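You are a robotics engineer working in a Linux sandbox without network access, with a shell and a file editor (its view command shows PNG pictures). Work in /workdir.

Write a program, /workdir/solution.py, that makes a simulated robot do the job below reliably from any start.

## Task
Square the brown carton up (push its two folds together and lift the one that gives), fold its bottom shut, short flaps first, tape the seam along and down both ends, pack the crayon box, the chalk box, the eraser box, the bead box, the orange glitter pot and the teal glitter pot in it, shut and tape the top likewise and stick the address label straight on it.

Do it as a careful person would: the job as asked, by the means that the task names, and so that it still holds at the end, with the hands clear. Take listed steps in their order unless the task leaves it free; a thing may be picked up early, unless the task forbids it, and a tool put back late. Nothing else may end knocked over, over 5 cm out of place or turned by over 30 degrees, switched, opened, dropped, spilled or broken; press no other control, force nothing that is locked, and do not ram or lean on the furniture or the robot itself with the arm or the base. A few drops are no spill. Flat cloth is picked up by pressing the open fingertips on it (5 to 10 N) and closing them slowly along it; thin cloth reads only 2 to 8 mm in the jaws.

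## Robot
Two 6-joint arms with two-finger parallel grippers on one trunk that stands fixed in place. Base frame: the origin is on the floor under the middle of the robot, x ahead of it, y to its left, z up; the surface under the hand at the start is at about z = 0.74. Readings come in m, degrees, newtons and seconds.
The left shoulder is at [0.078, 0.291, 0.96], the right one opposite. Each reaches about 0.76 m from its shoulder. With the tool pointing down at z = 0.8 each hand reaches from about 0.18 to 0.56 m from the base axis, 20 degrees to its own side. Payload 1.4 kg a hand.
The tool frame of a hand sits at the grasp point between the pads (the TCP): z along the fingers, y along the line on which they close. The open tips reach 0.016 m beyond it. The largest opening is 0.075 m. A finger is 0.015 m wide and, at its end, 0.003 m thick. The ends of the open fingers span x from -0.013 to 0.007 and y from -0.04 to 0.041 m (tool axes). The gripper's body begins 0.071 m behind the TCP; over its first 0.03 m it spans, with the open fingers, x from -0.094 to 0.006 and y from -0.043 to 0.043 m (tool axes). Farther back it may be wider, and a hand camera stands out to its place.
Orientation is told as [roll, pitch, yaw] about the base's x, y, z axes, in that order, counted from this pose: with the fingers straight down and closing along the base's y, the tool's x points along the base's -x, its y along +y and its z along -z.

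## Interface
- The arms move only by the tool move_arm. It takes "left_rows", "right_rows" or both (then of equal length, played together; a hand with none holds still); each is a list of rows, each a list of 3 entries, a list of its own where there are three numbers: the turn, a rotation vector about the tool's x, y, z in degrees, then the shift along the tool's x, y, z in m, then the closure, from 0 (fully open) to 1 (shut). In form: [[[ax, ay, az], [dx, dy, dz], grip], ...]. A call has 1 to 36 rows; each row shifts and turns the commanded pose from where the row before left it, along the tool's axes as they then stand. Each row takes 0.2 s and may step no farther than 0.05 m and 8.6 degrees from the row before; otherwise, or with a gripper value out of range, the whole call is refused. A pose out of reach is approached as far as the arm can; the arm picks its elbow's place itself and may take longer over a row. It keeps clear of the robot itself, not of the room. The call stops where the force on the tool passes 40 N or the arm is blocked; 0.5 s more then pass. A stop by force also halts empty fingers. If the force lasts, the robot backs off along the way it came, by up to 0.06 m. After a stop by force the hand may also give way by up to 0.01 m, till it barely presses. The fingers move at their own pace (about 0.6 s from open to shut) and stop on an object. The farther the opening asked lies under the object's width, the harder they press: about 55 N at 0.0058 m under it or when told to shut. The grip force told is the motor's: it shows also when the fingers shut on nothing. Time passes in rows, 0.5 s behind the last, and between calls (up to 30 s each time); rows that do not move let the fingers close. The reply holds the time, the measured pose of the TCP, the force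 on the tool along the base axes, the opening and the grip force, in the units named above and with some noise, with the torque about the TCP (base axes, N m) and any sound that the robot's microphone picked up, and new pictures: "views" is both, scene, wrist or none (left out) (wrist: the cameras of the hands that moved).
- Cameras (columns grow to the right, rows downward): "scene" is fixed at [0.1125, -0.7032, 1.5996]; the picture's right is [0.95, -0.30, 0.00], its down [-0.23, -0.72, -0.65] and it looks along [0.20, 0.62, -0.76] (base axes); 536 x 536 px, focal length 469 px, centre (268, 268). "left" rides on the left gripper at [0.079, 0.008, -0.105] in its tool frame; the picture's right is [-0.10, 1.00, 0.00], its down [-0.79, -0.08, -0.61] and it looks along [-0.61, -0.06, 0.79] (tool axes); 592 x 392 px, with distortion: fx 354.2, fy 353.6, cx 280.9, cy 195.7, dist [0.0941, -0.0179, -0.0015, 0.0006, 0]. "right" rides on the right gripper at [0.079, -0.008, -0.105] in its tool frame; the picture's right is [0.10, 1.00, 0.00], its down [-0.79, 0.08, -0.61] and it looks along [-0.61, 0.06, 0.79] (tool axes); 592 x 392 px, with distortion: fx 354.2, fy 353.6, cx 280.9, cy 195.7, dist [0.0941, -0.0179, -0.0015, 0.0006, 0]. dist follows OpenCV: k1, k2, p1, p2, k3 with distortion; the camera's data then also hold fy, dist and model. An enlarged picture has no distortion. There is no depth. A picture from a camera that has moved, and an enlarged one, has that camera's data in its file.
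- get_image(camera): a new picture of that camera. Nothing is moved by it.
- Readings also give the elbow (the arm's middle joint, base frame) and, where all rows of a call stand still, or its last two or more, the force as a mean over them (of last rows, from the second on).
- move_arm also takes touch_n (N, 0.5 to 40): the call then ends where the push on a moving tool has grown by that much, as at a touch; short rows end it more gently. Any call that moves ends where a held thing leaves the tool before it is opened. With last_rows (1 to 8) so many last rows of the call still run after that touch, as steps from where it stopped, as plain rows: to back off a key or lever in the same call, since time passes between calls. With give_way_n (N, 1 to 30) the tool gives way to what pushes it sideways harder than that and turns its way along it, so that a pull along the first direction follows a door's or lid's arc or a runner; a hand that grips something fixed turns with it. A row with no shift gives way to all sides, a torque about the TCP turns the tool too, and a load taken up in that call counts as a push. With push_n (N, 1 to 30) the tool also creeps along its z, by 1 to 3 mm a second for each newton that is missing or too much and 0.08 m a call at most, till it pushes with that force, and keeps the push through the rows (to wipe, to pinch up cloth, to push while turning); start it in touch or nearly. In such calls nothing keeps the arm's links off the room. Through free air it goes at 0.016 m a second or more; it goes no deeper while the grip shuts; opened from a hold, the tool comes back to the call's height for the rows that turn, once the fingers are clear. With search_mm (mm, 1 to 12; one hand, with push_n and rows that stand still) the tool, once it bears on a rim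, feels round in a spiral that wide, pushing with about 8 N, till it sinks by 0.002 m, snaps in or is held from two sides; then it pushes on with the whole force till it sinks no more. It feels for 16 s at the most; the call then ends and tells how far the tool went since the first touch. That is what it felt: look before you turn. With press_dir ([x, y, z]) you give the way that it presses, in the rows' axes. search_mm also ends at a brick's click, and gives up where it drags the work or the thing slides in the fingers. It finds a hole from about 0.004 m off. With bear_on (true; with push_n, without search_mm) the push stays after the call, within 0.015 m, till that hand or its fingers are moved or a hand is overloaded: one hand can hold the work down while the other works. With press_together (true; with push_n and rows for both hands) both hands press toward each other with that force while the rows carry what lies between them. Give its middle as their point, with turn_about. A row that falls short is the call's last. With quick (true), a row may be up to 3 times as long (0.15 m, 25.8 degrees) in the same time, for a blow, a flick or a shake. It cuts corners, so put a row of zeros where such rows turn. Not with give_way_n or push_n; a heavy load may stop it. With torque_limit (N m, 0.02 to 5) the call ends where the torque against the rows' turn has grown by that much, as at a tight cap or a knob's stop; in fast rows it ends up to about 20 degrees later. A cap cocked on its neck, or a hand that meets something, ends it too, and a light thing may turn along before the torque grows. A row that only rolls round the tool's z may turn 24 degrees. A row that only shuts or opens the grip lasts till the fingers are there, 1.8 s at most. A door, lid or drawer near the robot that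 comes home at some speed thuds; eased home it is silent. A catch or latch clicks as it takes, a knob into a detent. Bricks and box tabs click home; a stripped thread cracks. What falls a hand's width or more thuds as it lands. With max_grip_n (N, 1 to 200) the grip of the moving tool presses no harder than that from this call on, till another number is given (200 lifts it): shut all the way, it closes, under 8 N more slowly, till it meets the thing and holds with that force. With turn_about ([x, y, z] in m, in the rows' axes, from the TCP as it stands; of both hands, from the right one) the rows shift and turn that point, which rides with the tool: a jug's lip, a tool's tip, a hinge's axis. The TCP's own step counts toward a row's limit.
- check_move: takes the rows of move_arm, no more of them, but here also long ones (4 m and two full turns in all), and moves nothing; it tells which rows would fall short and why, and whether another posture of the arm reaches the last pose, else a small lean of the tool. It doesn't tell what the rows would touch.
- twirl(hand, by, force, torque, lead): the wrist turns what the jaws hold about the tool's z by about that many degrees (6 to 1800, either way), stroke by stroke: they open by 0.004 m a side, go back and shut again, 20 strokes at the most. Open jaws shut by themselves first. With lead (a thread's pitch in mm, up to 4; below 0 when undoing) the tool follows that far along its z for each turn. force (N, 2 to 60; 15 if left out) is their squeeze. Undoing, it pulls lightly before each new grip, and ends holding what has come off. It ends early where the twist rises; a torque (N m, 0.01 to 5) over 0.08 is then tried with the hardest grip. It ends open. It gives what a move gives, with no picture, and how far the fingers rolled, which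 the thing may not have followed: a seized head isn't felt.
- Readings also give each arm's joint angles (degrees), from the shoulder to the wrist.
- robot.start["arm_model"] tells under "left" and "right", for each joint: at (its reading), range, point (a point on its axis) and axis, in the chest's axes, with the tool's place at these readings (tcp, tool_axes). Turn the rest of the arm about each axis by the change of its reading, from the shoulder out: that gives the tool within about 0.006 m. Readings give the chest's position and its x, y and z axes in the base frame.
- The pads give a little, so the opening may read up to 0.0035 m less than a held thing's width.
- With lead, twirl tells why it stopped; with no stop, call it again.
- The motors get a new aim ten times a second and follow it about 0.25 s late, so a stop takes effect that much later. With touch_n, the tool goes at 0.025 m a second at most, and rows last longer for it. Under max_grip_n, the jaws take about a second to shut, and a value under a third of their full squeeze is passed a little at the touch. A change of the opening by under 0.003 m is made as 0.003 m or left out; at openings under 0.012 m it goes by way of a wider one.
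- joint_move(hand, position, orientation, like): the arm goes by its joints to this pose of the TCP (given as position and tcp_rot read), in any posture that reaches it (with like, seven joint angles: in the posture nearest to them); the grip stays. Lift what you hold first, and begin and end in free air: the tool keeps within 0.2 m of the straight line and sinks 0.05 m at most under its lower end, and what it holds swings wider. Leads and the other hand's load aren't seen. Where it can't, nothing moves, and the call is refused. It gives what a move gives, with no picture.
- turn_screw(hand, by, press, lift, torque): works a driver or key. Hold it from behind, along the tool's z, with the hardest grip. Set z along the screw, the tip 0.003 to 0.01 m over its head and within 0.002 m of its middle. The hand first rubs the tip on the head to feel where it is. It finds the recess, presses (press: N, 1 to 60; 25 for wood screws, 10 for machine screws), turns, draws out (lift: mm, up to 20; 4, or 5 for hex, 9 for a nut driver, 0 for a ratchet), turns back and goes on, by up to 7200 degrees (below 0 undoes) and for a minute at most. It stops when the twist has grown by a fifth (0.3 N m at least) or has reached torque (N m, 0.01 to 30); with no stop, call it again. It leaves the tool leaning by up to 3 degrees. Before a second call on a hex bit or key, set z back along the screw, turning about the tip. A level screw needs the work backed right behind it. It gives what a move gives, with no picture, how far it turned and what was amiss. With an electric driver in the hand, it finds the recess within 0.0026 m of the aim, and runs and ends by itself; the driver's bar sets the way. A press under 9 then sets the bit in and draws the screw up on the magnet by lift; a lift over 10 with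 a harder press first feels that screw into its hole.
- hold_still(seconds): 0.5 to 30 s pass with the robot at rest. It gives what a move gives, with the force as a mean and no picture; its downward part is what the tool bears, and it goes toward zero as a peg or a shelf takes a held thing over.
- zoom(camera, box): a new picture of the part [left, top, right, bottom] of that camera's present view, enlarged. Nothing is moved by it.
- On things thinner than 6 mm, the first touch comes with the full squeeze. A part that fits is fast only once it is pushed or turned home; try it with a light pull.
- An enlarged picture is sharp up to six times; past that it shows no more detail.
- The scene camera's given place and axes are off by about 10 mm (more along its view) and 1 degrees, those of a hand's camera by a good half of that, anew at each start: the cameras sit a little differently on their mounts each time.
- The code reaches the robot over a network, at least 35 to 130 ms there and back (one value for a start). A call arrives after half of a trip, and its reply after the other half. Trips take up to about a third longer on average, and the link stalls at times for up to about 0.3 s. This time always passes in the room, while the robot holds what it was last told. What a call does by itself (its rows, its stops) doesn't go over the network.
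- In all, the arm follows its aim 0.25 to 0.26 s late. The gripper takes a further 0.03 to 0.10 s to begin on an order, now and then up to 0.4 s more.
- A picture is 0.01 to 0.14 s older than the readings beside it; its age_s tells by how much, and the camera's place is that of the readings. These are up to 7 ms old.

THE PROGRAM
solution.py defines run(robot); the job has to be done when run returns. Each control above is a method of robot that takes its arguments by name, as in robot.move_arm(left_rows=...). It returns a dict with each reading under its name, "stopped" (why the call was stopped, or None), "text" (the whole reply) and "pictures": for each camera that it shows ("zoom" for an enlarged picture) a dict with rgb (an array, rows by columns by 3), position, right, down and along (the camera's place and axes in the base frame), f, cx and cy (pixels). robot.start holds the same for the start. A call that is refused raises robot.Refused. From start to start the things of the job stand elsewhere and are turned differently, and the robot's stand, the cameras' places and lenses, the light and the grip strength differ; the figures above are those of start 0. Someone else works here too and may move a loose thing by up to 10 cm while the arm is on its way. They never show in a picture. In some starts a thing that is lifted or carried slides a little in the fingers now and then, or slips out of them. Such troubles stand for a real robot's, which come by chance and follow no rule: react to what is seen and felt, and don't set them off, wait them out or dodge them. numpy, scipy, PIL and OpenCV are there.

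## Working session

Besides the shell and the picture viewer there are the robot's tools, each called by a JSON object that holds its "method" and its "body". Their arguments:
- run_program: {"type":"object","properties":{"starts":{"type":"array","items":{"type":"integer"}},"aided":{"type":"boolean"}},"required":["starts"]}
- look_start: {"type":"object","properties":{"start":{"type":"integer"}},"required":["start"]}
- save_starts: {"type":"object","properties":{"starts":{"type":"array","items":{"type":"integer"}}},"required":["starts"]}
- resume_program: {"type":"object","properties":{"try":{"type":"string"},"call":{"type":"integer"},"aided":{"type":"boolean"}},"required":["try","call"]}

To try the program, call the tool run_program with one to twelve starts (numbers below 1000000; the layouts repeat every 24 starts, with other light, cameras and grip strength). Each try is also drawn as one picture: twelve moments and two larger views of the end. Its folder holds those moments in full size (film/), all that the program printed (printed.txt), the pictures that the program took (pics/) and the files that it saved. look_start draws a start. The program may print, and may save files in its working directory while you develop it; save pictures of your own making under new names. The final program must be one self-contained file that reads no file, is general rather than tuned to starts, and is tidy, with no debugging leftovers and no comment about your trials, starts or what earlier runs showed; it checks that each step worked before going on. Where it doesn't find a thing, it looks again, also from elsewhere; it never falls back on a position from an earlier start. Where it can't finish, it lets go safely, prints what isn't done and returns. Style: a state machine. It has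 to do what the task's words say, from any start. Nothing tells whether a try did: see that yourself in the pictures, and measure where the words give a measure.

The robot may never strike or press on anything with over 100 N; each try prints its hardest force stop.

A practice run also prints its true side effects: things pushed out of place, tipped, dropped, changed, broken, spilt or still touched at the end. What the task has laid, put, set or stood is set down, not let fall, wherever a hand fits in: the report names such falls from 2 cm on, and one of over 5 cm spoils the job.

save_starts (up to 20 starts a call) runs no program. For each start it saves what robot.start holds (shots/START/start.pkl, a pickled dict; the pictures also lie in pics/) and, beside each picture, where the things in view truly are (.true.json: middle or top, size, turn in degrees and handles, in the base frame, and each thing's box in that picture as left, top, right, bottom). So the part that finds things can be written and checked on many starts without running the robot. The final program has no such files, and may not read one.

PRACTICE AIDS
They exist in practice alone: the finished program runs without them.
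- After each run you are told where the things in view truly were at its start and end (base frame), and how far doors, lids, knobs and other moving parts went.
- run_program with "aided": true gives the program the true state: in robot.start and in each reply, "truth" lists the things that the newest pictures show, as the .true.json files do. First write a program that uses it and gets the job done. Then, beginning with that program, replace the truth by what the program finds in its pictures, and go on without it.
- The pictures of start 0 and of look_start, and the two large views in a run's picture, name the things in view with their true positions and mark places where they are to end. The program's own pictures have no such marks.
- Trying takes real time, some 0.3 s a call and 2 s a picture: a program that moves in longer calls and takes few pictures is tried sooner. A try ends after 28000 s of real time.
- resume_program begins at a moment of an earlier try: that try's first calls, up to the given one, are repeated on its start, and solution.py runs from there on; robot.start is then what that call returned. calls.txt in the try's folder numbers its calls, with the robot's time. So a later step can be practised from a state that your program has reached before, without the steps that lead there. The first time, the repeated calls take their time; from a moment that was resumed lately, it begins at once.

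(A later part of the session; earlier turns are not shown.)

```bash
cd /workdir && cat src/a_head.py src/d_body.py
```

```text
"""Erect, tape, pack, close and label a carton with two soft arms.

The job is a state machine (class Job). The arms first calibrate themselves on the flat carton.
Lengths are in metres, angles in degrees, places in the robot's base frame.
"""
import re
from collections import Counter, namedtuple
from contextlib import suppress

import cv2
import numpy as np
from scipy import ndimage
from scipy.optimize import least_squares
from scipy.spatial.transform import Rotation, Slerp

X, Y, Z = np.eye(3)
HANDS = ("left", "right")
SIDE = {"left": 1.0, "right": -1.0}
TABLE = 0.74


class Trouble(Exception):
    """A step did not work and could not be put right."""


# ---------------------------------------------------------------- geometry

def vec(*numbers):
    return np.array(numbers, float)


def norm(v):
    return float(np.linalg.norm(v))


def unit(v):
    return np.asarray(v, float) / (np.linalg.norm(v, axis=-1, keepdims=True) + 1e-12)


def dot(a, b):
    return (a * b).sum(-1)


def sin(degrees):
    return np.sin(np.radians(degrees))


def cos(degrees):
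    return np.cos(np.radians(degrees))


def angle_of(x, y):
    return np.degrees(np.arctan2(y, x))


def heading(v):
    return float(angle_of(v[0], v[1]))


def wrap(angle, period=360.0):
    return (angle + period / 2) % period - period / 2


def rot(axis, degrees):
    x, y, z = unit(axis)
    cross = np.array([[0, -z, y], [z, 0, -x], [-y, x, 0]])
    return np.eye(3) + sin(degrees) * cross + (1 - cos(degrees)) * cross @ cross


def rotvec(R):
    return np.degrees(Rotation.from_matrix(R).as_rotvec())


def from_rotvec(v):
    return rot(v, norm(v))


def axes(z, x=None, y=None):
    """Right-handed axes from the z axis and a hint for one of the others."""
    z = unit(z)
    y = unit(np.cross(z, x)) if x is not None else unit(np.asarray(y, float) - np.dot(y, z) * z)
    return np.column_stack([np.cross(y, z), y, z])


class Pose(namedtuple("Pose", "p R")):
    """A place and a turn. `a @ b` chains poses, `a @ points` maps points out of the frame."""

    def __matmul__(self, other):
        if isinstance(other, Pose):
            return Pose(self.p + self.R @ other.p, self.R @ other.R)
        return self.p + np.asarray(other, float) @ self.R.T

    def inverse(self):
        return Pose(-self.R.T @ self.p, self.R.T)

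    def local(self, points):
        return (np.asarray(points, float) - self.p) @ self.R

    def shifted(self, by):
        return Pose(self.p + by, self.R)

    def turned(self, R, about):
        return Pose(about + R @ (self.p - about), R @ self.R)

    def toward(self, other, part):
        turn = from_rotvec(part * rotvec(self.R.T @ other.R))
        return Pose(self.p + part * (other.p - self.p), self.R @ turn)

    @property
    def yaw(self):
        return heading(self.R[:, 0])


def stack(poses):
    return Pose(np.array([pose.p for pose in poses]), np.array([pose.R for pose in poses]))


def level(x, y, z, yaw):
    return Pose(vec(x, y, z), rot(Z, yaw))


Block = namedtuple("Block", "pose half")


def block(frame, low, high):
    """The box between two corners of a frame."""
    low, high = np.asarray(low, float), np.asarray(high, float)
    return Block(Pose(frame @ ((low + high) / 2), frame.R), np.abs(high - low) / 2)


def moved(box, frame):
    return Block(frame @ box.pose, box.half)


def distance_to(box, points):
    beyond = np.abs(box.pose.local(points)) - box.half
    return np.linalg.norm(np.maximum(beyond, 0), axis=-1) + np.minimum(beyond.max(-1), 0)


def corners_of(box):
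    return box.pose @ (vec(*[(x, y, z) for x in (-1, 1) for y in (-1, 1) for z in (-1, 1)]) * box.half)


def gap(box, others):
    """The least distance between the corners of one box and the others, or theirs and it."""
    return min(distance_to(a, corners_of(b)).min() for other in others for a, b in ((box, other), (other, box)))


def near(frame, other, distance, turn):
    return norm((frame.p - other.p)[:2]) < distance and abs(wrap(frame.yaw - other.yaw)) < turn


def inside(corners, points):
    """How far points lie inside a convex outline."""
    sides = unit(np.roll(corners, -1, 0) - corners)
    return dot(points[..., None, :2] - corners, sides[:, ::-1] * vec(-1, 1)).min(-1)


BASE = level(0, 0, 0, 0)


# ---------------------------------------------------------------- moving and looking

STAND = block(BASE, (-.16, -.44, .5), (.16, .44, .935))
MAST = block(BASE, (-.16, -.05, .8), (-.03, .05, 1.7))
CLUTTER = block(BASE, (.15, -1, .5), (1.2, 1, .80))
PARK = {"left": Pose(vec(.24, .56, .95), rot(Z, 40) @ DOWN), "right": Pose(vec(.13, -.6, .95), rot(Z, -62) @ DOWN)}
TABLE_TOP = block(BASE, (.15, -1, .5), (1.2, 1, TABLE))
HAND_ROOM, ELBOW_ROOM, FREE_AIR = .025, .018, .022
FREE = np.zeros(3)
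SIGHT = unit(vec(0, -.15, 1))
ATTITUDES = np.array([pointing(toward, tilt, roll) for toward in range(-120, 121, 20) for tilt in (12, 24, 36, 48, 60, 72)
                      for roll in range(-180, 180, 30)])


def crowding(rooms, enough=18):
    """The cost of the poses on a way (last axis) that have less than enough room."""
    return (np.maximum(enough - rooms, 0) ** 2).sum(-1)


def smoothest(rooms, costs=0.0):
    """One attitude for each row of rooms, with room in each and little turning between them."""
    turns = np.degrees(np.arccos(np.clip((np.einsum("aij,bij->ab", ATTITUDES, ATTITUDES) - 1) / 2, -1, 1)))
    total, choices = 30 * ATTITUDES[:, 2, 2], []
    for cost in crowding(rooms[:, :, None]) + costs:
        steps = total + .04 * turns ** 2
        choices.append(steps.argmin(1))
        total = steps.min(1) + cost
    chosen = [total.argmin()]
    for choice in choices[:0:-1]:
        chosen.insert(0, choice[chosen[0]])
    log("  attitudes", ints([r[c] for r, c in zip(rooms, chosen)]), ints(100 * ATTITUDES[chosen[0], :, 2]), ints(100 * ATTITUDES[chosen[-1], :, 2]))
    return ATTITUDES[chosen]


class Body:
    """Both arms and the cameras, worked in true coordinates."""

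    def __init__(self, robot):
        self.robot = robot
        self.arms = {hand: Arm(hand, robot.start) for hand in HANDS}
        self.left, self.right = self.arms["left"], self.arms["right"]
        self.scene = Camera(robot.start["pictures"]["scene"])
        self.scene_error = BASE
        self.gains = {name: np.ones(3) for name in HANDS + ("scene",)}
        self.things, self.heard = {}, ""
        self.random = np.random.default_rng(1)

    def read(self, reply):
        for arm in self.arms.values():
            arm.read(reply)
        self.heard += "".join(re.findall("heard:.*", reply["text"]))
        return reply

    def other(self, hand):
        return self.right if hand == "left" else self.left

    def play(self, paths, **options):
        """Run rows of (motor angles, grip, force) for one or both hands.

        Each joint is told a little more than wanted, to make up for its friction."""
        count = max(len(path) for path in paths.values())
        commands = {hand: [] for hand in paths}
        for hand, path in paths.items():
            arm = self.arms[hand]
            aim, lead = arm.aim, arm.lead
            for q, grip, force in list(path) + [path[-1]] * (count - len(path)):
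                pushed = np.clip(lead + 4 * (q - aim), np.minimum(lead, -FRICTION), np.maximum(lead, FRICTION))
                aim, lead, bias = q, pushed, arm.bias_for(q, force)
                p, R, _, _ = chain(hand, np.clip(aim + lead + bias, LIMITS[:, 0] + .5, LIMITS[:, 1] - .5))
                commands[hand].append((Pose(p[0], R[0]), grip, aim, lead, bias, force))
        steps, origins = {hand: [] for hand in paths}, []
        for k in range(count):
            spans = {hand: (commands[hand][k - 1][0] if k else self.arms[hand].sent, commands[hand][k][0])
                     for hand in paths}
            parts = int(max(max(norm(b.p - a.p) / .0495, norm(rotvec(a.R.T @ b.R)) / 8.5)
                            for a, b in spans.values())) + 1
            origins += [k] * parts
            for hand, (a, b) in spans.items():
                steps[hand] += [(a.toward(b, (n + 1) / parts),) + commands[hand][k][1:] for n in range(parts)]
        for first in range(0, len(origins), 36):
            stopped = self.send({hand: rows[first:first + 36] for hand, rows in steps.items()}, options)
            if stopped:
                harmless = re.search(r"row (\d+).*(the held thing left|short by 0\.00)", stopped)
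                if not harmless or any(self.arms[hand].held and self.arms[hand].width < .01 for hand in paths):
                    raise Trouble(stopped[:100])
                done = origins[min(first + int(harmless[1]), len(origins)) - 1] + ("short" in harmless[2])
                if done < count:
                    self.play({hand: path[min(done, len(path) - 1):] for hand, path in paths.items()}, **options)
                return

    def send(self, steps, options):
        """One call of the robot; gives the reason if it ended early."""
        arguments = dict(options)
        for hand, rows in steps.items():
            arm = self.arms[hand]
            arguments[hand + "_rows"] = []
            for pose, arm.grip, arm.aim, arm.lead, arm.bias, arm.force in rows:
                step = arm.sent.inverse() @ pose
                arguments[hand + "_rows"].append([rotvec(step.R).tolist(), step.p.tolist(), float(arm.grip)])
                arm.sent = pose
        reply = self.read(self.robot.move_arm(**arguments))
        stopped = reply["stopped"] or next((line for line in reply["text"].splitlines() if "out of reach" in line), None)
        if stopped:
            self.left.astray = self.right.astray = True
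            for hand in steps:
                arm = self.arms[hand]
                arm.sent, arm.aim, arm.force = read_pose(reply, hand), arm.q, np.zeros(3)
                arm.lead = arm.bias = np.zeros(6)
        return stopped

    def move(self, left=None, right=None, speed=.15, spin=35, **options):
        """Take the hands through poses in straight lines, in step with each other.

        An entry is a pose, a grip, a force to press with, or a tuple of these."""
        ways = {hand: way if isinstance(way, list) else [way]
                for hand, way in (("left", left), ("right", right)) if way is not None}
        paths = {hand: [] for hand in ways}
        now = {hand: [self.arms[hand].aimed, self.arms[hand].grip, self.arms[hand].force] for hand in ways}
        for k in range(max(len(way) for way in ways.values())):
            goals = {hand: list(now[hand]) for hand in ways}
            for hand, way in ways.items():
                entry = way[min(k, len(way) - 1)]
                for part in entry if type(entry) is tuple else [entry]:
                    goals[hand][0 if isinstance(part, Pose) else 1 + np.ndim(part)] = part
            rows = int(max(max(norm(goals[hand][0].p - now[hand][0].p) / speed,
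                               norm(rotvec(now[hand][0].R.T @ goals[hand][0].R)) / spin,
                               norm(goals[hand][2] - now[hand][2]) / 12)
                           for hand in ways) * 5 - 1e-3) + 1
            for hand, (goal, grip, force) in goals.items():
                start, _, before = now[hand]
                paths[hand] += [(start.toward(goal, part), grip, before + part * (force - before))
                                for part in np.arange(1, rows + 1) / rows]
            now = goals
        self.play({hand: list(self.arms[hand].in_joints(path)) for hand, path in paths.items()}, **options)

    def settle(self, *hands, within=.0015, tries=3):
        """In free air, work off what friction and load have left of the way."""
        for _ in range(tries):
            paths = {}
            for arm in (self.arms[hand] for hand in hands):
                pose, aimed = arm.pose, arm.aimed
                if norm(pose.p - aimed.p) + .002 * norm(rotvec(pose.R.T @ aimed.R)) > within + .001:
                    short = arm.aim - arm.q + WIND_UP * arm.strain
                    way = np.sign(short)
                    enough = np.maximum(way * arm.lead + np.abs(short), np.minimum(
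                        .85 * FRICTION, way * arm.strain + 1.7 * FRICTION))
                    arm.lead = np.where(np.abs(short) > .12, way * np.minimum(enough, 4 + arm.weight), arm.lead)
                    paths[arm.hand] = [(arm.aim, arm.grip, arm.force)] * 2
            if not paths:
                return
            self.play(paths)

    def bear(self, hand, way, along=vec(1, 1, 1)):
        """Go through (pose, force) steps against something that yields, pressing harder where the hand lags along these axes."""
        more = np.zeros(3)
        for pose, force in way:
            self.move(**{hand: (pose, force + more)}, speed=.06)
            more = more + .7 * along * self.arms[hand].wanting; arms("bear", [hand])
            more *= min(1, 5 / (norm(more) + 1e-9))

    def drag(self, lefts, rights, force):
        """Press a thing on the table with both hands and lead it through poses, pulling harder where they lag."""
        pulls = np.zeros((2, 3))
        for poses in [*zip(lefts, rights), (lefts[-1], rights[-1])]:
            self.move(*((pose, pull - force * Z) for pose, pull in zip(poses, pulls)), speed=.05, spin=20); arms("drag")
            pulls = (pulls + .5 * vec(self.left.wanting, self.right.wanting) * vec(1, 1, 0)).clip(-3, 3)

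    def clamp(self, lefts, rights, force):
        """Lead a thing between the two hands' fingertips through poses, as long as it stays between them.

        They press along the line between them as it is at each step, or else the soft arms would skew."""
        span = norm(lefts[0] @ TIP - rights[0] @ TIP)
        for left, right in zip([lefts[0], *lefts], [rights[0], *rights]):
            axis = unit(self.left.tip - self.right.tip)
            self.move((left, -force * axis), (right, force * axis), speed=.05, spin=20); arms("clamp")
            if norm(self.left.tip - self.right.tip) < span - .022:
                return

    def shut(self, hand, force=200):
        """Close the jaws with at most this force, and wait until they are at rest."""
        for _ in range(4):
            before = self.arms[hand].width
            self.move(**{hand: [1] * 3}, max_grip_n=force)
            if before - self.arms[hand].width < .001:
                return

    def wait(self, seconds):
        self.read(self.robot.hold_still(seconds=seconds))

    def clearance(self, hand, q, obstacles, partner=None, width=None, touched=()):
        """For each row of motor angles, the least distance of the arm and its load from things.

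        Only the fingertips may meet what is `touched`; `partner` is the other arm's motor angles."""
        middles, radii = self.arms[hand].balls(q, width)
        gaps = [(distance_to(box, middles) - radii).min(1) for box in obstacles]
        gaps += [np.delete(distance_to(box, middles) - radii, TIP_BALLS, 1).min(1) + .004 for box in touched]
        slim = np.minimum(radii[4:], .022)
        gaps += [(distance_to(box, middles[:, 4:]) - slim).min(1) for box in (STAND, MAST)]
        own = np.linalg.norm(middles[:, 9:, None] - middles[:, None, :3], axis=-1)
        gaps.append((own - radii[9:, None] - radii[:3]).min((1, 2)) - .04)
        if partner is not None:
            theirs, their_radii = self.other(hand).balls(partner)
            apart = np.linalg.norm(middles[:, :, None] - theirs[0], axis=-1)
            mine, other = (size + ELBOW_ROOM * (np.arange(len(size)) < 6) for size in (radii, their_radii))
            gaps.append((apart - mine[:, None] - other).min((1, 2)) - HAND_ROOM)
        return np.min(gaps, 0)

    def ease(self, hand, poses, obstacles=(), **more):
        """For a stack of poses: the room at each, in degrees or millimetres, whichever is less."""
        q = self.arms[hand].angles(poses)
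        room = room_in_joints(q)
        hopeful = room > -5
        if hopeful.any():
            room[hopeful] = np.minimum(room[hopeful], 1000 * self.clearance(hand, q[hopeful], obstacles, **more) + 5)
        return room

    def easiest(self, hand, ways, obstacles=(), **more):
        """For ways of equally many poses: the least room on each."""
        poses = stack([pose for way in ways for pose in way])
        return self.ease(hand, poses, obstacles, **more).reshape(len(ways), -1).min(1)

    def rooms(self, hand, points, obstacles, touched):
        """The room for shut fingertips at each point (rows) in each attitude; `touched` has a list for each point."""
        return np.array([self.ease(hand, tip_at(point, ATTITUDES), obstacles, width=0, touched=there)
                         for point, there in zip(points, touched)])

    def attitude(self, hand, points, obstacles, touched, partners, upright=30):
        """The tool axes with the most room for shut fingertips at these points, wherever the other arm is."""
        rooms = self.rooms(hand, points, obstacles, touched)
        chosen = np.argsort(-np.min(rooms, 0))[:250]
        rooms = [room[chosen] for room in rooms] + [
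            self.ease(hand, tip_at(point, ATTITUDES[chosen]), width=0, partner=q) for q in partners for point in points[1:]]
        best = np.argmin(crowding(np.transpose(rooms)) + upright * ATTITUDES[chosen, 2, 2])
        log("  attitude", hand, ints(np.array(rooms)[:, best]), ints(100 * ATTITUDES[chosen[best], :, 2]))
        return ATTITUDES[chosen[best]]

    @property
    def outlines(self):
        """What a hand in free air keeps away from."""
        return [CLUTTER, *(getattr(thing, "hull", thing) for thing in self.things.values())]

    @property
    def surroundings(self):
        """All things but the carton."""
        return [thing for name, thing in self.things.items() if name != "carton"]

    @property
    def solids(self):
        """The same in detail, for a hand that is in among it."""
        return [TABLE_TOP, *(part for thing in self.things.values() for part in getattr(thing, "panels", [thing]))]

    def way_out(self, hand, q, width=None):
        """Motor angles of a short straight way from these angles into free air."""
        arm, more = self.arms[hand], dict(partner=self.other(hand).q, width=width)
        if self.clearance(hand, q[None], self.outlines, **more)[0] > FREE_AIR:
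            return q[None]
        pose, count = arm.pose_at(q), 1500
        mix, scatter, length = self.random.uniform((0, 0, .015), (1, 1, .2), (count, 3)).T[:, :, None]
        shift = length * unit(mix * Z - (1 - mix) * pose.R[:, 2] + .5 * scatter * self.random.normal(size=(count, 3)))
        turn = 2.5 * length * scatter * self.random.normal(size=(count, 3))

        def angles(chosen, parts):
            R = Rotation.from_rotvec((turn[chosen, None] * parts[:, None] ** 2).reshape(-1, 3)).as_matrix()
            tips = pose @ TIP + (shift[chosen, None] * parts[:, None]).reshape(-1, 3)
            return arm.angles(tip_at(tips, R @ pose.R))

        least_room = min(3.0, room_in_joints(q))
        ends = angles(np.arange(count), np.ones(1))
        lack = np.maximum(FREE_AIR - self.clearance(hand, ends, self.outlines, **more),
                          .01 * (least_room - room_in_joints(ends))).clip(0)
        cost = length[:, 0] + .1 * np.linalg.norm(turn, axis=1) + 20 * lack
        chosen, parts = np.argsort(cost)[:160], np.linspace(0, 1, 11)
        ways = angles(chosen, parts)
        gaps = self.clearance(hand, ways, self.solids, **more).reshape(len(chosen), -1)
        wanted = np.minimum(.015, gaps[:, :1] + .25 * length[chosen] * parts)
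        lack = np.maximum(wanted - gaps, .01 * (least_room - room_in_joints(ways).reshape(gaps.shape))).max(1)
        best = np.argmin(cost[chosen] + 20 * lack)
        if lack[best] > .004 or cost[chosen[best]] > .25: log("way_out", hand, "lack %.3f cost %.2f start %.3f" % (lack[best], cost[chosen[best]], gaps[0, 0]))
        return ways.reshape(len(chosen), -1, 6)[best]

    def route(self, hand, start, goal, width=None):
        """Motor angles of a way through free air: straight, or by one or two stops."""
        more = dict(obstacles=self.outlines, partner=self.other(hand).q, width=width)
        ends = np.array([start, goal])
        at_ends = self.clearance(hand, ends, **more) - .003
        room = min(3.0, *room_in_joints(ends))

        def shortfall(stops):
            q = np.vstack([np.linspace(a, b, int(np.abs(b - a).max() / 2.5) + 2) for a, b in zip(stops, stops[1:])])
            wanted = np.minimum(.03, (at_ends + .0007 * np.abs(q[:, None] - ends).max(-1)).min(1))
            return max((wanted - self.clearance(hand, q, **more)).max(), .01 * (room - room_in_joints(q).min()))

        ways = [[start, goal]]
        for k in range(400):
            spread = vec(20, 22, 22, 25, 18, 10) * (.2 + k / 200)
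            parts = [self.random.uniform(.15, .85)] if k % 2 else [.15, .85]
            lifted = spread * (self.random.normal(size=6) - vec(0, .7, .2, .3, 0, 0))
            ways.append([start] + [start + part * (goal - start) + lifted
                                   + .4 * spread * self.random.normal(size=6) for part in parts] + [goal])
        ways.sort(key=lambda stops: sum(norm((b - a) * vec(2, 2, 2, 1, 1, .5)) for a, b in zip(stops, stops[1:])))
        best, least = None, np.inf
        for k in range(1200):
            stops = ways[k] if k < len(ways) else [start, *(
                stop + 5 * self.random.normal(size=6) for stop in (best if len(best) > 2 else ways[1])[1:-1]), goal]
            lack = shortfall(stops)
            if lack < least:
                best, least = stops, lack
            if least <= .00001 * k:
                return best
        raise Trouble(f"no free way for the {hand} arm")

    def leave(self, hand):
        """Draw the hand out from among things."""
        self.follow(hand, [(self.way_out(hand, self.arms[hand].aim), .45, self.arms[hand].grip)])

    def regain(self, hand):
        """Rows are steps from the commanded pose, which is only roughly known after a stop. So name it outright."""
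        arm = self.arms[hand]
        self.leave(hand)
        turn = Rotation.from_matrix(arm.sent.R @ DOWN).as_euler("xyz", degrees=True)
        with suppress(self.robot.Refused):
            reply = self.robot.joint_move(hand=hand, position=arm.sent.p.tolist(), orientation=turn.tolist(), like=arm.joints)
            arm.astray = bool(self.read(reply)["stopped"])

    def travel(self, hand, pose, grip=None, pace=1.0):
        """Go to a pose through free air, round whatever is in the way."""
        arm = self.arms[hand]
        if arm.astray:
            self.regain(hand)
        goal = arm.angles(pose)
        if room_in_joints(goal) < -3:
            raise Trouble(f"the {hand} arm cannot reach")
        width = None if grip is None else WIDEST * (1 - grip)
        out, into = self.way_out(hand, arm.aim), self.way_out(hand, goal, width)[::-1]
        across = self.route(hand, out[-1], into[0], None if grip is None else max(width, arm.width))
        grip = arm.grip if grip is None else grip
        self.follow(hand, [(out, .45, arm.grip), (np.array(across), pace, grip), (into, .45, grip)])

    def follow(self, hand, legs):
        """Run legs of (stops, pace, grip), straight in the motors' angles from stop to stop."""
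        path = []
        for stops, pace, grip in legs:
            if len(stops) < 2:
                continue
            q = np.vstack([np.linspace(a, b, 12, endpoint=False) for a, b in zip(stops, stops[1:])] + [stops[-1]])
            p, R, _, _ = chain(hand, q)
            turns = Rotation.from_matrix(R[:-1].transpose(0, 2, 1) @ R[1:]).magnitude()
            rows = np.max([np.linalg.norm(np.diff(p, axis=0), axis=1) / .042, np.degrees(turns) / 7.5,
                           np.abs(np.diff(q, axis=0)).max(1) / 11], 0) / pace
            rows = np.r_[0, np.cumsum(rows)]
            times = np.r_[np.linspace(0, rows[-1], int(rows[-1]) + 2)[1:], rows[-1]]
            path += [(vec(*(np.interp(t, rows, joint) for joint in q.T)), grip, FREE) for t in times]
        if path:
            self.play({hand: path})

    def approach(self, hand, pose, grip=None, back=.05):
        """Travel to where a straight run along the fingers leads to the pose."""
        self.travel(hand, drawn_back(pose, back), grip)
        self.settle(hand)

    def park(self, *hands):
        for hand in hands:
            if norm(self.arms[hand].aimed.p - PARK[hand].p) > .03:
                self.travel(hand, PARK[hand])

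    def eye(self, hand):
        """The true pose of a hand's camera in the tool's axes."""
        arm = self.arms[hand]
        return Pose(arm.mount.p + arm.errors[16:19], from_rotvec(arm.errors[19:22]) @ arm.mount.R)

    def picture(self, name, box=None):
        """A picture, or an enlarged part of one, in the table's usual colours and with the camera's true pose."""
        if box is None:
            camera = Camera(self.robot.get_image(camera=name)["pictures"][name])
        else:
            camera = Camera(self.robot.zoom(camera=name, box=[int(side) for side in box])["pictures"]["zoom"])
        gains = colour_gains(camera.rgb)
        if gains is not None:
            self.gains[name] = gains
        camera.rgb = camera.rgb * self.gains[name].astype(np.float32)
        camera.pose = self.scene_error @ camera.pose if name == "scene" else self.arms[name].pose @ self.eye(name)
        for arm in self.arms.values():
            middles, radii = arm.balls(arm.q[None])
            camera.hide(middles[0], radii)
        return camera

    def look(self, around, size=.25):
        """The scene camera's picture, enlarged round a point."""
        seen = self.scene.placed(self.scene_error @ self.scene.pose)
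        rows, columns = seen.clear.shape
        half = min(seen.f[0] * size / norm(around - seen.pose.p), rows / 2 - 1)
        u, v = np.clip(seen.project(around), half, vec(columns, rows) - half - 1)
        return self.picture("scene", (u - half, v - half, u + half, v + half))

    def overview(self):
        """The scene camera's whole picture at twice its size, pieced together from four."""
        v, u = (side // 2 for side in self.scene.clear.shape)
        pieces = [[self.picture("scene", (left, top, left + u, top + v)) for left in (0, u)] for top in (0, v)]
        camera = pieces[0][0]
        camera.rgb, camera.clear = (np.vstack([np.hstack([getattr(piece, part) for piece in row]) for row in pieces])
                                    for part in ("rgb", "clear"))
        return camera

    def viewpoint(self, hand, target, distance, R):
        """The tool pose with these axes whose camera has the target over the fingertips."""
        return Pose(target - R @ (self.eye(hand) @ (distance * SIGHT)), R)

    def lookout(self, hand, target, distance, side=Z):
        """The tool pose from which a hand's camera sees a target, from as near to one side as the arm easily gets."""
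        arm, poses = self.arms[hand], self.viewpoint(hand, target, distance, ATTITUDES)
        rooms = self.ease(hand, poses, self.outlines, partner=self.other(hand).q)
        best = np.argmin(crowding(rooms[:, None], 28) + 300 * ATTITUDES @ self.eye(hand).R @ SIGHT @ unit(side)
                         + .15 * np.abs(arm.angles(poses) - arm.aim).sum(1))
        return Pose(poses.p[best], poses.R[best])

    def view(self, hand, target, distance=.28, side=Z):
        self.travel(hand, self.lookout(hand, target, distance, side), 0)
        self.wait(.5)
        return self.picture(hand)

    @property
    def idle(self):
        """The hands that neither hold nor press anything."""
        return [hand for hand, arm in self.arms.items() if arm.held is None and not arm.pinching and not arm.force.any()]

    def unblock(self, points):
        """Park the idle hands that hide some of these points from the scene camera."""
        eye = self.scene.pose.p
        for hand in self.idle:
            middles, radii = self.arms[hand].balls(self.arms[hand].q[None])
            if (np.linalg.norm(np.cross(unit(points - eye)[:, None], middles[0] - eye), axis=-1) < radii).any(1).mean() > .08:
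                self.park(hand)
```

```bash
cd /workdir && cat src/g5_pack.py src/f_carton.py; sed -n 95,240p src/b_arm.py
```

```text
# ---------------------------------------------------------------- packing
#
# The hand with its camera is nearly as long as the carton. It lays the flat boxes in the far half, leaning
# far over and wholly inside, and stands the pots at the near end with its camera outside the near flap.

Good = namedtuple("Good", "size goes_to tilts")
Grip = namedtuple("Grip", "turn along height tilt skew lean")
FLOOR, DIVIDE = -.040, .004
GENTLE = 12
GOODS = {"crayon box": Good(vec(.092, .052, .02), vec(.047, -.027, 0), (34, 46)),
         "chalk box": Good(vec(.084, .044, .024), vec(.051, .031, 0), (34, 46)),
         "eraser box": Good(vec(.07, .045, .028), vec(.058, -.025, .02), (34, 46)),
         "bead box": Good(vec(.06, .04, .03), vec(.062, .03, .024), (34, 46)),
         "orange glitter pot": Good(vec(.038, .038, .042), vec(-.07, -.027, 0), (-6, 14)),
         "teal glitter pot": Good(vec(.038, .038, .042), vec(-.07, .027, 0), (-6, 14))}


def is_round(good):
    return good.size[0] == good.size[1]


def solid(good, place):
    return block(place, good.size * vec(-.5, -.5, 0), good.size * vec(.5, .5, 1))


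def rim(good):
    """Points round the bottom and the top of a thing."""
    if is_round(good):
        return np.array([vec(cos(a) / 2, sin(a) / 2, z) for a in range(0, 360, 45) for z in (0, 1)]) * good.size
    return corners_of(solid(good, BASE))


def gripping(grip):
    """The tool pose of a grip in the thing's frame. Closing jaws take the skew and the lean out of it."""
    return tip_at(rot(Z, grip.turn) @ vec(grip.along, 0, grip.height),
                  rot(Z, grip.turn + grip.skew) @ rot(X, grip.lean) @ pointing(0, grip.tilt))


def section(good, grip):
    """How much of the opening a thing takes up."""
    width = good.size[1] if grip.turn % 180 == 0 else good.size[0]
    return width / cos(grip.skew) + .015 * abs(sin(grip.skew))


def grips(good, to_pack):
    """All grips on a thing, or only those in which it can be packed."""
    length, _, height = good.size
    if is_round(good):
        return [Grip(turn, 0, .028 if tilt < 30 else .024, tilt, 0, 0)
                for turn in range(0, 360, 10) for tilt in range(0, 29 if to_pack else 57, 4)]
    ends = [length / 2 - .02] + ([] if to_pack else [0, .024 - length / 2])
    options = [Grip(turn, along, height / 2 - .003 + .0003 * abs(lean), tilt, skew, lean)
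               for turn in range(0, 360, 180 if to_pack else 90) for along in (ends if turn % 180 == 0 else [0])
               for tilt in range(26 if to_pack else 2, 51, 4) for skew in range(-30, 31, 6) for lean in range(-12, 13, 6)]
    return [grip for grip in options if section(good, grip) < .065]


def best_grip(body, name, place, to_pack):
    """The best grip on a thing where it lies, and the room that it leaves."""
    good = GOODS[name]
    options = grips(good, to_pack)
    around = [part for key, thing in body.things.items() if key != name for part in getattr(thing, "panels", [thing])]
    poses = stack([place @ gripping(grip) for grip in options])
    rooms = np.min([body.ease("left", poses.shifted(up * Z), around, width=opening(good), touched=[TABLE_TOP])
                    for up in (0, .06)], 0)
    liked = np.mean(good.tilts)
    best = np.argmin(crowding(rooms[:, None], 12) + [
        .5 * abs(grip.tilt - liked) + .03 * grip.skew ** 2 + .15 * grip.lean ** 2 for grip in options])
    log("  grip", name, to_pack, options[best], round(rooms[best]))
    return options[best], rooms[best]


def opening(good):
    return min(good.size[1] + .028, WIDEST)


def over_good(body, name, place, grip):
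    good = GOODS[name]
    body.approach("left", (place @ gripping(grip)).shifted(.06 * Z), closure(max(opening(good), section(good, grip) + .02)), 0)


def pick(body, name, place, grip):
    """From above a thing, take it up gently; tell whether the jaws hold it."""
    good, arm = GOODS[name], body.left
    pose = place @ gripping(grip)
    width = section(good, grip._replace(skew=0))
    body.move(left=pose.shifted((good.size[2] - grip.height + .008) * Z), speed=.1)
    body.settle("left")
    body.move(left=pose, speed=.06)
    body.settle("left", tries=1)
    body.shut("left", GENTLE)
    arms("shut", ["left"])
    del body.things[name]
    grip = grip._replace(skew=0, lean=0, height=grip.height + (arm.tip - pose @ TIP)[2])
    arm.carry(gripping(grip).inverse(), np.c_[rim(good), np.full(len(rim(good)), .002)], .4, good.size[2] / 2 * Z)
    body.move(left=pose.shifted(.06 * Z), speed=.1)
    return abs(arm.width - width) < .006


def release(body, pose):
    arm = body.left
    body.move(left=pose, speed=.05)
    body.settle("left", tries=1)
    arm.carry()
    body.move(left=[closure(arm.width + .014)] * 3, max_grip_n=200)


def set_aside(body, name, places):
    """Put the held thing down at the best of these places, turned so that it can be taken up for packing."""
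    good, arm = GOODS[name], body.left
    tool = arm.held.inverse()
    turn = heading(tool.R[:, 1]) - 90
    places = [level(x, y, TABLE, heading((x - .06, y - .3)) + swing - turn) for x, y in places for swing in (-30, 0, 30)]
    again = gripping(Grip(turn, good.size[0] / 2 - .02, good.size[2] / 2, np.mean(good.tilts), 0, 0))
    around = body.solids[1:]
    rooms = np.transpose([body.ease("left", stack([place @ pose for place in places]).shifted(up * Z), around, width=WIDEST)
                          for pose, up in ((tool, 0), (tool, .08), (again, 0))])
    best = np.argmin(crowding(rooms, 22) + [20 * norm(place.p - arm.tip) for place in places])
    place = places[best]
    log("  aside", place.p, round(place.yaw), ints(rooms[best]))
    body.travel("left", (place @ tool).shifted(.08 * Z))
    body.move(left=(place @ tool).shifted(.015 * Z), speed=.1)
    body.settle("left")
    release(body, place @ tool)
    body.things[name] = solid(good, place)
    body.move(left=arm.aimed.shifted(.07 * Z), speed=.1)
    return place


def way_in(body, carton, good):
    """Tool poses from the held thing's place in the carton up to above the flaps."""
    arm, sides = body.left, carton.walls + carton.flaps_up(None)
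    points = arm.held @ rim(good)
    middle = points.mean(0)
    turns = np.array([rot(Z, swing) @ rot(X, lean) @ pointing(0, tilt) for swing in range(-12, 13, 4)
                      for lean in range(-16, 17, 4) for tilt in np.linspace(*good.tilts, 5)])
    lowest = (turns @ (points - middle).T)[:, 2].min(1)
    tilted = np.degrees(np.arccos((turns @ arm.held.R)[:, 2, 2].clip(-1, 1)))
    shifts = vec(*[(x, y, z) for x in np.arange(-.012, .013, .003) for y in (-.006, -.003, 0, .003, .006)
                   for z in (np.arange(0, .03, .004) if is_round(good) else [0])])
    places = (good.goes_to + FLOOR * Z - lowest[:, None] * Z - turns @ middle)[:, None] + shifts
    poses = Pose(carton.pose @ places.reshape(-1, 3), carton.pose.R @ np.repeat(turns, len(shifts), 0))
    more = dict(obstacles=sides, width=arm.width + .014)
    rooms = body.ease("left", poses, **more)
    across = places[:, :, 1:2] + (turns @ points.T)[:, None, 1]
    over_the_middle = np.maximum(np.sign(good.goes_to[1]) * (DIVIDE - across), 0).max(-1)
    best = np.argmin(crowding(rooms[:, None], 13) + (.08 * tilted[:, None] ** 2 + (1500 * over_the_middle) ** 2
                                                     + np.abs(shifts) @ vec(300, 300, 2500)).ravel())
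    way = [Pose(poses.p[best], poses.R[best])]
    log("  in", ints(1000 * carton.pose.local(way[0] @ TIP)), "room", round(rooms[best]), "tilted", round(tilted[best // len(shifts)]), "up", shifts[best % len(shifts)], "over %.0f yaw %.0f" % (1000 * over_the_middle.ravel()[best], wrap(heading((turns[best // len(shifts)] @ arm.held.R)[:, 0]), 180)), ints(100 * turns[best // len(shifts)][:, 2]))
    steps = vec(*[(x / 1000, y / 1000, .024) for x in range(-12, 13, 3) for y in range(-12, 13, 3)] * 2)
    tilts = np.repeat([0, 4], len(steps) // 2)
    while (way[-1] @ points)[:, 2].min() < carton.hinge(LEFT).p[2] + FLAP + .02:
        ahead = [tip_at(way[-1] @ TIP + part * steps @ carton.pose.R.T, Rotation.from_rotvec(
            -part * tilts[:, None] * carton.pose.R[:, 1], degrees=True).as_matrix() @ way[-1].R) for part in (1, .5, 1.5)]
        rooms = np.min([body.ease("left", poses, **more) for poses in ahead], 0)
        best = np.argmin(crowding(rooms[:, None], 24) + 300 * np.abs(steps).sum(1) + 2 * tilts)
        way.append(Pose(ahead[0].p[best], ahead[0].R[best]))
    return way


def put_in(body, carton, name):
    """Set the held thing down in the carton."""
    way = way_in(body, carton, GOODS[name])
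    body.travel("left", way[-1].shifted(.015 * Z))
    body.move(left=way[-1], speed=.08)
    body.settle("left"); dbg("above")
    body.move(left=way[-2:0:-1], speed=.06); dbg("in")
    if body.left.width < .012:
        raise Trouble(f"the {name} has slipped")
    release(body, way[0]); dbg("let go")
    body.move(left=way[1:], speed=.08)


# ---------------------------------------------------------------- the opened carton

LONG, SHORT, FLAP, SKIN = .2135, .1535, .075, .0018
NEAR, FAR, RIGHT, LEFT = range(4)
HINGE_HEIGHT = (.0425, .0425, .0465, .0465)
HALF_WIDTH = (SHORT / 2, SHORT / 2, LONG / 2, LONG / 2)
SLIT = .0035


class Carton(namedtuple("Carton", "pose corner upper lower")):
    """The carton about its middle: x along the long walls, z toward the flaps being worked on.

    `corner` is the angle between its walls. `upper` and `lower` hold the angles of the flaps at the
    two ends (0 open, 90 shut), named as they stand for taping: the short ones NEAR and FAR, then
    the long ones RIGHT and LEFT."""

    def hinge(self, side, end=1):
        """A flap's hinge: x points into the carton, z along the open flap."""
        across = SHORT / 2 * vec(cos(self.corner), sin(self.corner), 0)
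        place, yaw = [(-LONG / 2 * X, self.corner - 90), (LONG / 2 * X, self.corner + 90),
                      (-across, 90), (across, -90)][side]
        turn = rot(Z, yaw) if end > 0 else rot(Z, yaw) @ rot(X, 180)
        return self.pose @ Pose(place + end * HINGE_HEIGHT[side] * Z, turn)

    def flap_frame(self, side, end=1, angle=None):
        angle = (self.upper if end > 0 else self.lower)[side] if angle is None else angle
        return self.hinge(side, end) @ Pose(np.zeros(3), rot(Y, angle))

    def flap(self, side, end=1, angle=None):
        half = HALF_WIDTH[side] - SLIT
        return block(self.flap_frame(side, end, angle), (-SKIN, -half, 0), (SKIN, half, FLAP))

    def flaps_up(self, but):
        """The upper flaps that still stand, but for one."""
        return [self.flap(side) for side in range(4) if side != but and self.upper[side] < 80]

    def wall(self, side):
        half = HALF_WIDTH[side]
        return block(self.hinge(side), (-SKIN, -half, -2 * HINGE_HEIGHT[side]), (SKIN, half, 0))

    @property
    def walls(self):
        return [self.wall(side) for side in range(4)]

    @property
    def panels(self):
        return self.walls + [self.flap(side, end) for end in (1, -1) for side in range(4)]

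    @property
    def hull(self):
        """The smallest box along its own axes that holds it."""
        points = self.pose.local(np.vstack([corners_of(panel) for panel in self.panels]))
        return block(self.pose, points.min(0), points.max(0))

    def on_flap(self, side, angle, radius=.055, along=0.0):
        """Where a fingertip is when it bears on the outside of an upper flap."""
        return self.flap_frame(side, 1, angle) @ vec(-.004, along, radius)

    def folded(self, sides, angle):
        return self._replace(upper=tuple(angle if side in sides else was for side, was in enumerate(self.upper)))


OPEN, SHUT = (0.0,) * 4, (90.0,) * 4


def standing(x, y, yaw, corner=90.0, upper=OPEN, lower=OPEN):
    """The carton standing on its lower flaps, open or shut."""
    height = HINGE_HEIGHT[LEFT] + (FLAP if lower == OPEN else SKIN)
    return Carton(level(x, y, TABLE + height, yaw), corner, upper, lower)
    foot, tilt = vec(.06, .3 * SIDE[hand], .919), from_rotvec(errors[9:12])
    return Pose(foot - tilt @ foot + errors[6:9], tilt)


def joint_errors(hand, q, errors):
    return errors[:6] + np.pad(errors[12:16] * chain(hand, q)[3], ((0, 0), (1, 1)))


def true_chain(hand, q, errors):
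    """Where the tool and the links really are at these motor angles."""
    p, R, links, _ = chain(hand, q + joint_errors(hand, q, errors))
    foot = foot_error(hand, errors)
    return foot @ p, foot.R @ R, foot @ links


def read_pose(reply, hand):
    turn = Rotation.from_euler("xyz", reply[hand + "_tcp_rot"], degrees=True).as_matrix()
    return Pose(np.array(reply[hand + "_position"], float), turn @ DOWN)


def pointing(toward, tilt, roll=0.0):
    """Tool axes: straight down, then tilted so that the fingers point toward a heading, then rolled."""
    return rot(Z, toward) @ rot(Y, -tilt) @ DOWN @ rot(Z, roll)


def tip_at(point, R):
    """The tool pose that puts the middle between the fingertips at a point."""
    return Pose(np.asarray(point, float) - R @ TIP, R)


def drawn_back(pose, distance):
    return pose.shifted(-distance * pose.R[:, 2])


def closure(width):
    return float(np.clip(1 - width / WIDEST, 0, 1))


class Arm:
    """One arm: its calibration, its last readings and what it was last told."""

    def __init__(self, hand, reply):
        self.hand = hand
        self.errors = USUAL_ERRORS.copy()
        self.sent = read_pose(reply, hand)
        self.aim = joint_angles(hand, self.sent)
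        self.lead = self.bias = np.zeros(6)
        self.force = np.zeros(3)
        self.carry()
        self.read(reply)
        self.astray = True
        self.grip = closure(self.width)
        picture = reply["pictures"][hand]
        self.mount = self.sent.inverse() @ Camera(picture).pose

    def read(self, reply):
        self.q = joint_angles(self.hand, read_pose(reply, self.hand))
        self.width, self.joints = reply[self.hand + "_gripper_width"], list(reply[self.hand + "_joint angles"])

    def carry(self, held=None, balls=np.zeros((0, 4)), weight=0.0, weight_at=np.zeros(3)):
        """Note what the hand holds: its frame in the tool's axes, balls that cover it and its weight."""
        frame = BASE if held is None else held
        self.held, self.load = held, np.c_[frame @ balls[:, :3], balls[:, 3]]
        self.weight, self.weight_at, self.presses_at = weight, frame @ weight_at, TIP

    @property
    def pinching(self):
        return self.grip == 1 and self.width > .0012

    def pose_at(self, q):
        p, R, _ = true_chain(self.hand, q, self.errors)
        return Pose(p[0], R[0])

    @property
    def strain(self):
        """How far each motor is behind its command."""
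        return self.aim + self.lead + self.bias - self.q

    def bias_for(self, q, force):
        """How far beyond these angles the soft motors must be sent to bear the load and press."""
        if not self.weight and not force.any():
            return np.zeros(6)
        return (levers(self.hand, q, self.presses_at) @ force
                + levers(self.hand, q, self.weight_at)[:, 2] * self.weight) / STIFFNESS

    def force_for(self, deflection):
        """The force at the pressing point that best explains so much give in the motors."""
        per_newton = levers(self.hand, self.q, self.presses_at) / STIFFNESS[:, None]
        return np.linalg.lstsq(per_newton / FRICTION[:, None], deflection / FRICTION, rcond=None)[0]

    @property
    def felt(self):
        """The force with which the hand presses."""
        return self.force_for(self.strain - self.bias_for(self.q, np.zeros(3)))

    @property
    def wanting(self):
        """The further force that would bring the hand to its aim."""
        return self.force_for(self.aim - self.q + WIND_UP * self.strain)

    @property
    def pose(self):
        return self.pose_at(self.q - WIND_UP * self.strain)

    @property
    def aimed(self):
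        return self.pose_at(self.aim)

    @property
    def tip(self):
        return self.pose @ TIP

    @property
    def lag(self):
        return self.tip - self.aimed @ TIP

    def angles(self, pose):
        """The motor angles that really bring the tool to a pose, or to each of a stack of poses."""
        foot = foot_error(self.hand, self.errors).inverse()
        q = joint_angles(self.hand, Pose(foot @ pose.p, foot.R @ pose.R))
        return q - joint_errors(self.hand, q.reshape(-1, 6), self.errors).reshape(q.shape)

    def room(self, *poses):
        return float(room_in_joints(self.angles(stack(poses))).min())

    def in_joints(self, rows):
        """Rows of (pose, grip, force) with motor angles for the poses. The arm stops short of poses just beyond its reach."""
        q, reached, least = self.aim, self.aimed, min(-3, room_in_joints(self.aim) - 1)
        for pose, grip, force in rows:
            if self.room(pose) > least:
                q, reached = self.angles(pose), pose
            elif norm(pose.p - reached.p) > .03:
                raise Trouble(f"the {self.hand} arm cannot reach")
            yield q, grip, force

    def balls(self, q, width=None):
        """Middles (rows by balls by 3) and radii of balls that cover the arm and its load."""
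        p, R, links = true_chain(self.hand, q, self.errors)
        finger = FINGER_BALLS + vec(0, (self.width if width is None else width) / 2, 0, 0)
        tool = np.vstack([finger, finger * vec(1, -1, 1, 1), PALM_BALLS, self.load])
        spots = [(0, 1, .5, .05), (0, 1, .8, .05), (1, 2, .3, .06), (2, 3, .25, .04), (2, 3, .5, .04),
                 (2, 3, .75, .04), (2, 3, 1, .045), (3, 4, 1, .038), (4, 5, 1, .04)]
        along = np.stack([links[:, a] + part * (links[:, b] - links[:, a]) for a, b, part, _ in spots], 1)
        middles = np.concatenate([along, p[:, None] + np.einsum("nij,kj->nki", R, tool[:, :3])], 1)
        return middles, np.r_[[spot[3] for spot in spots], tool[:, 3]]
```

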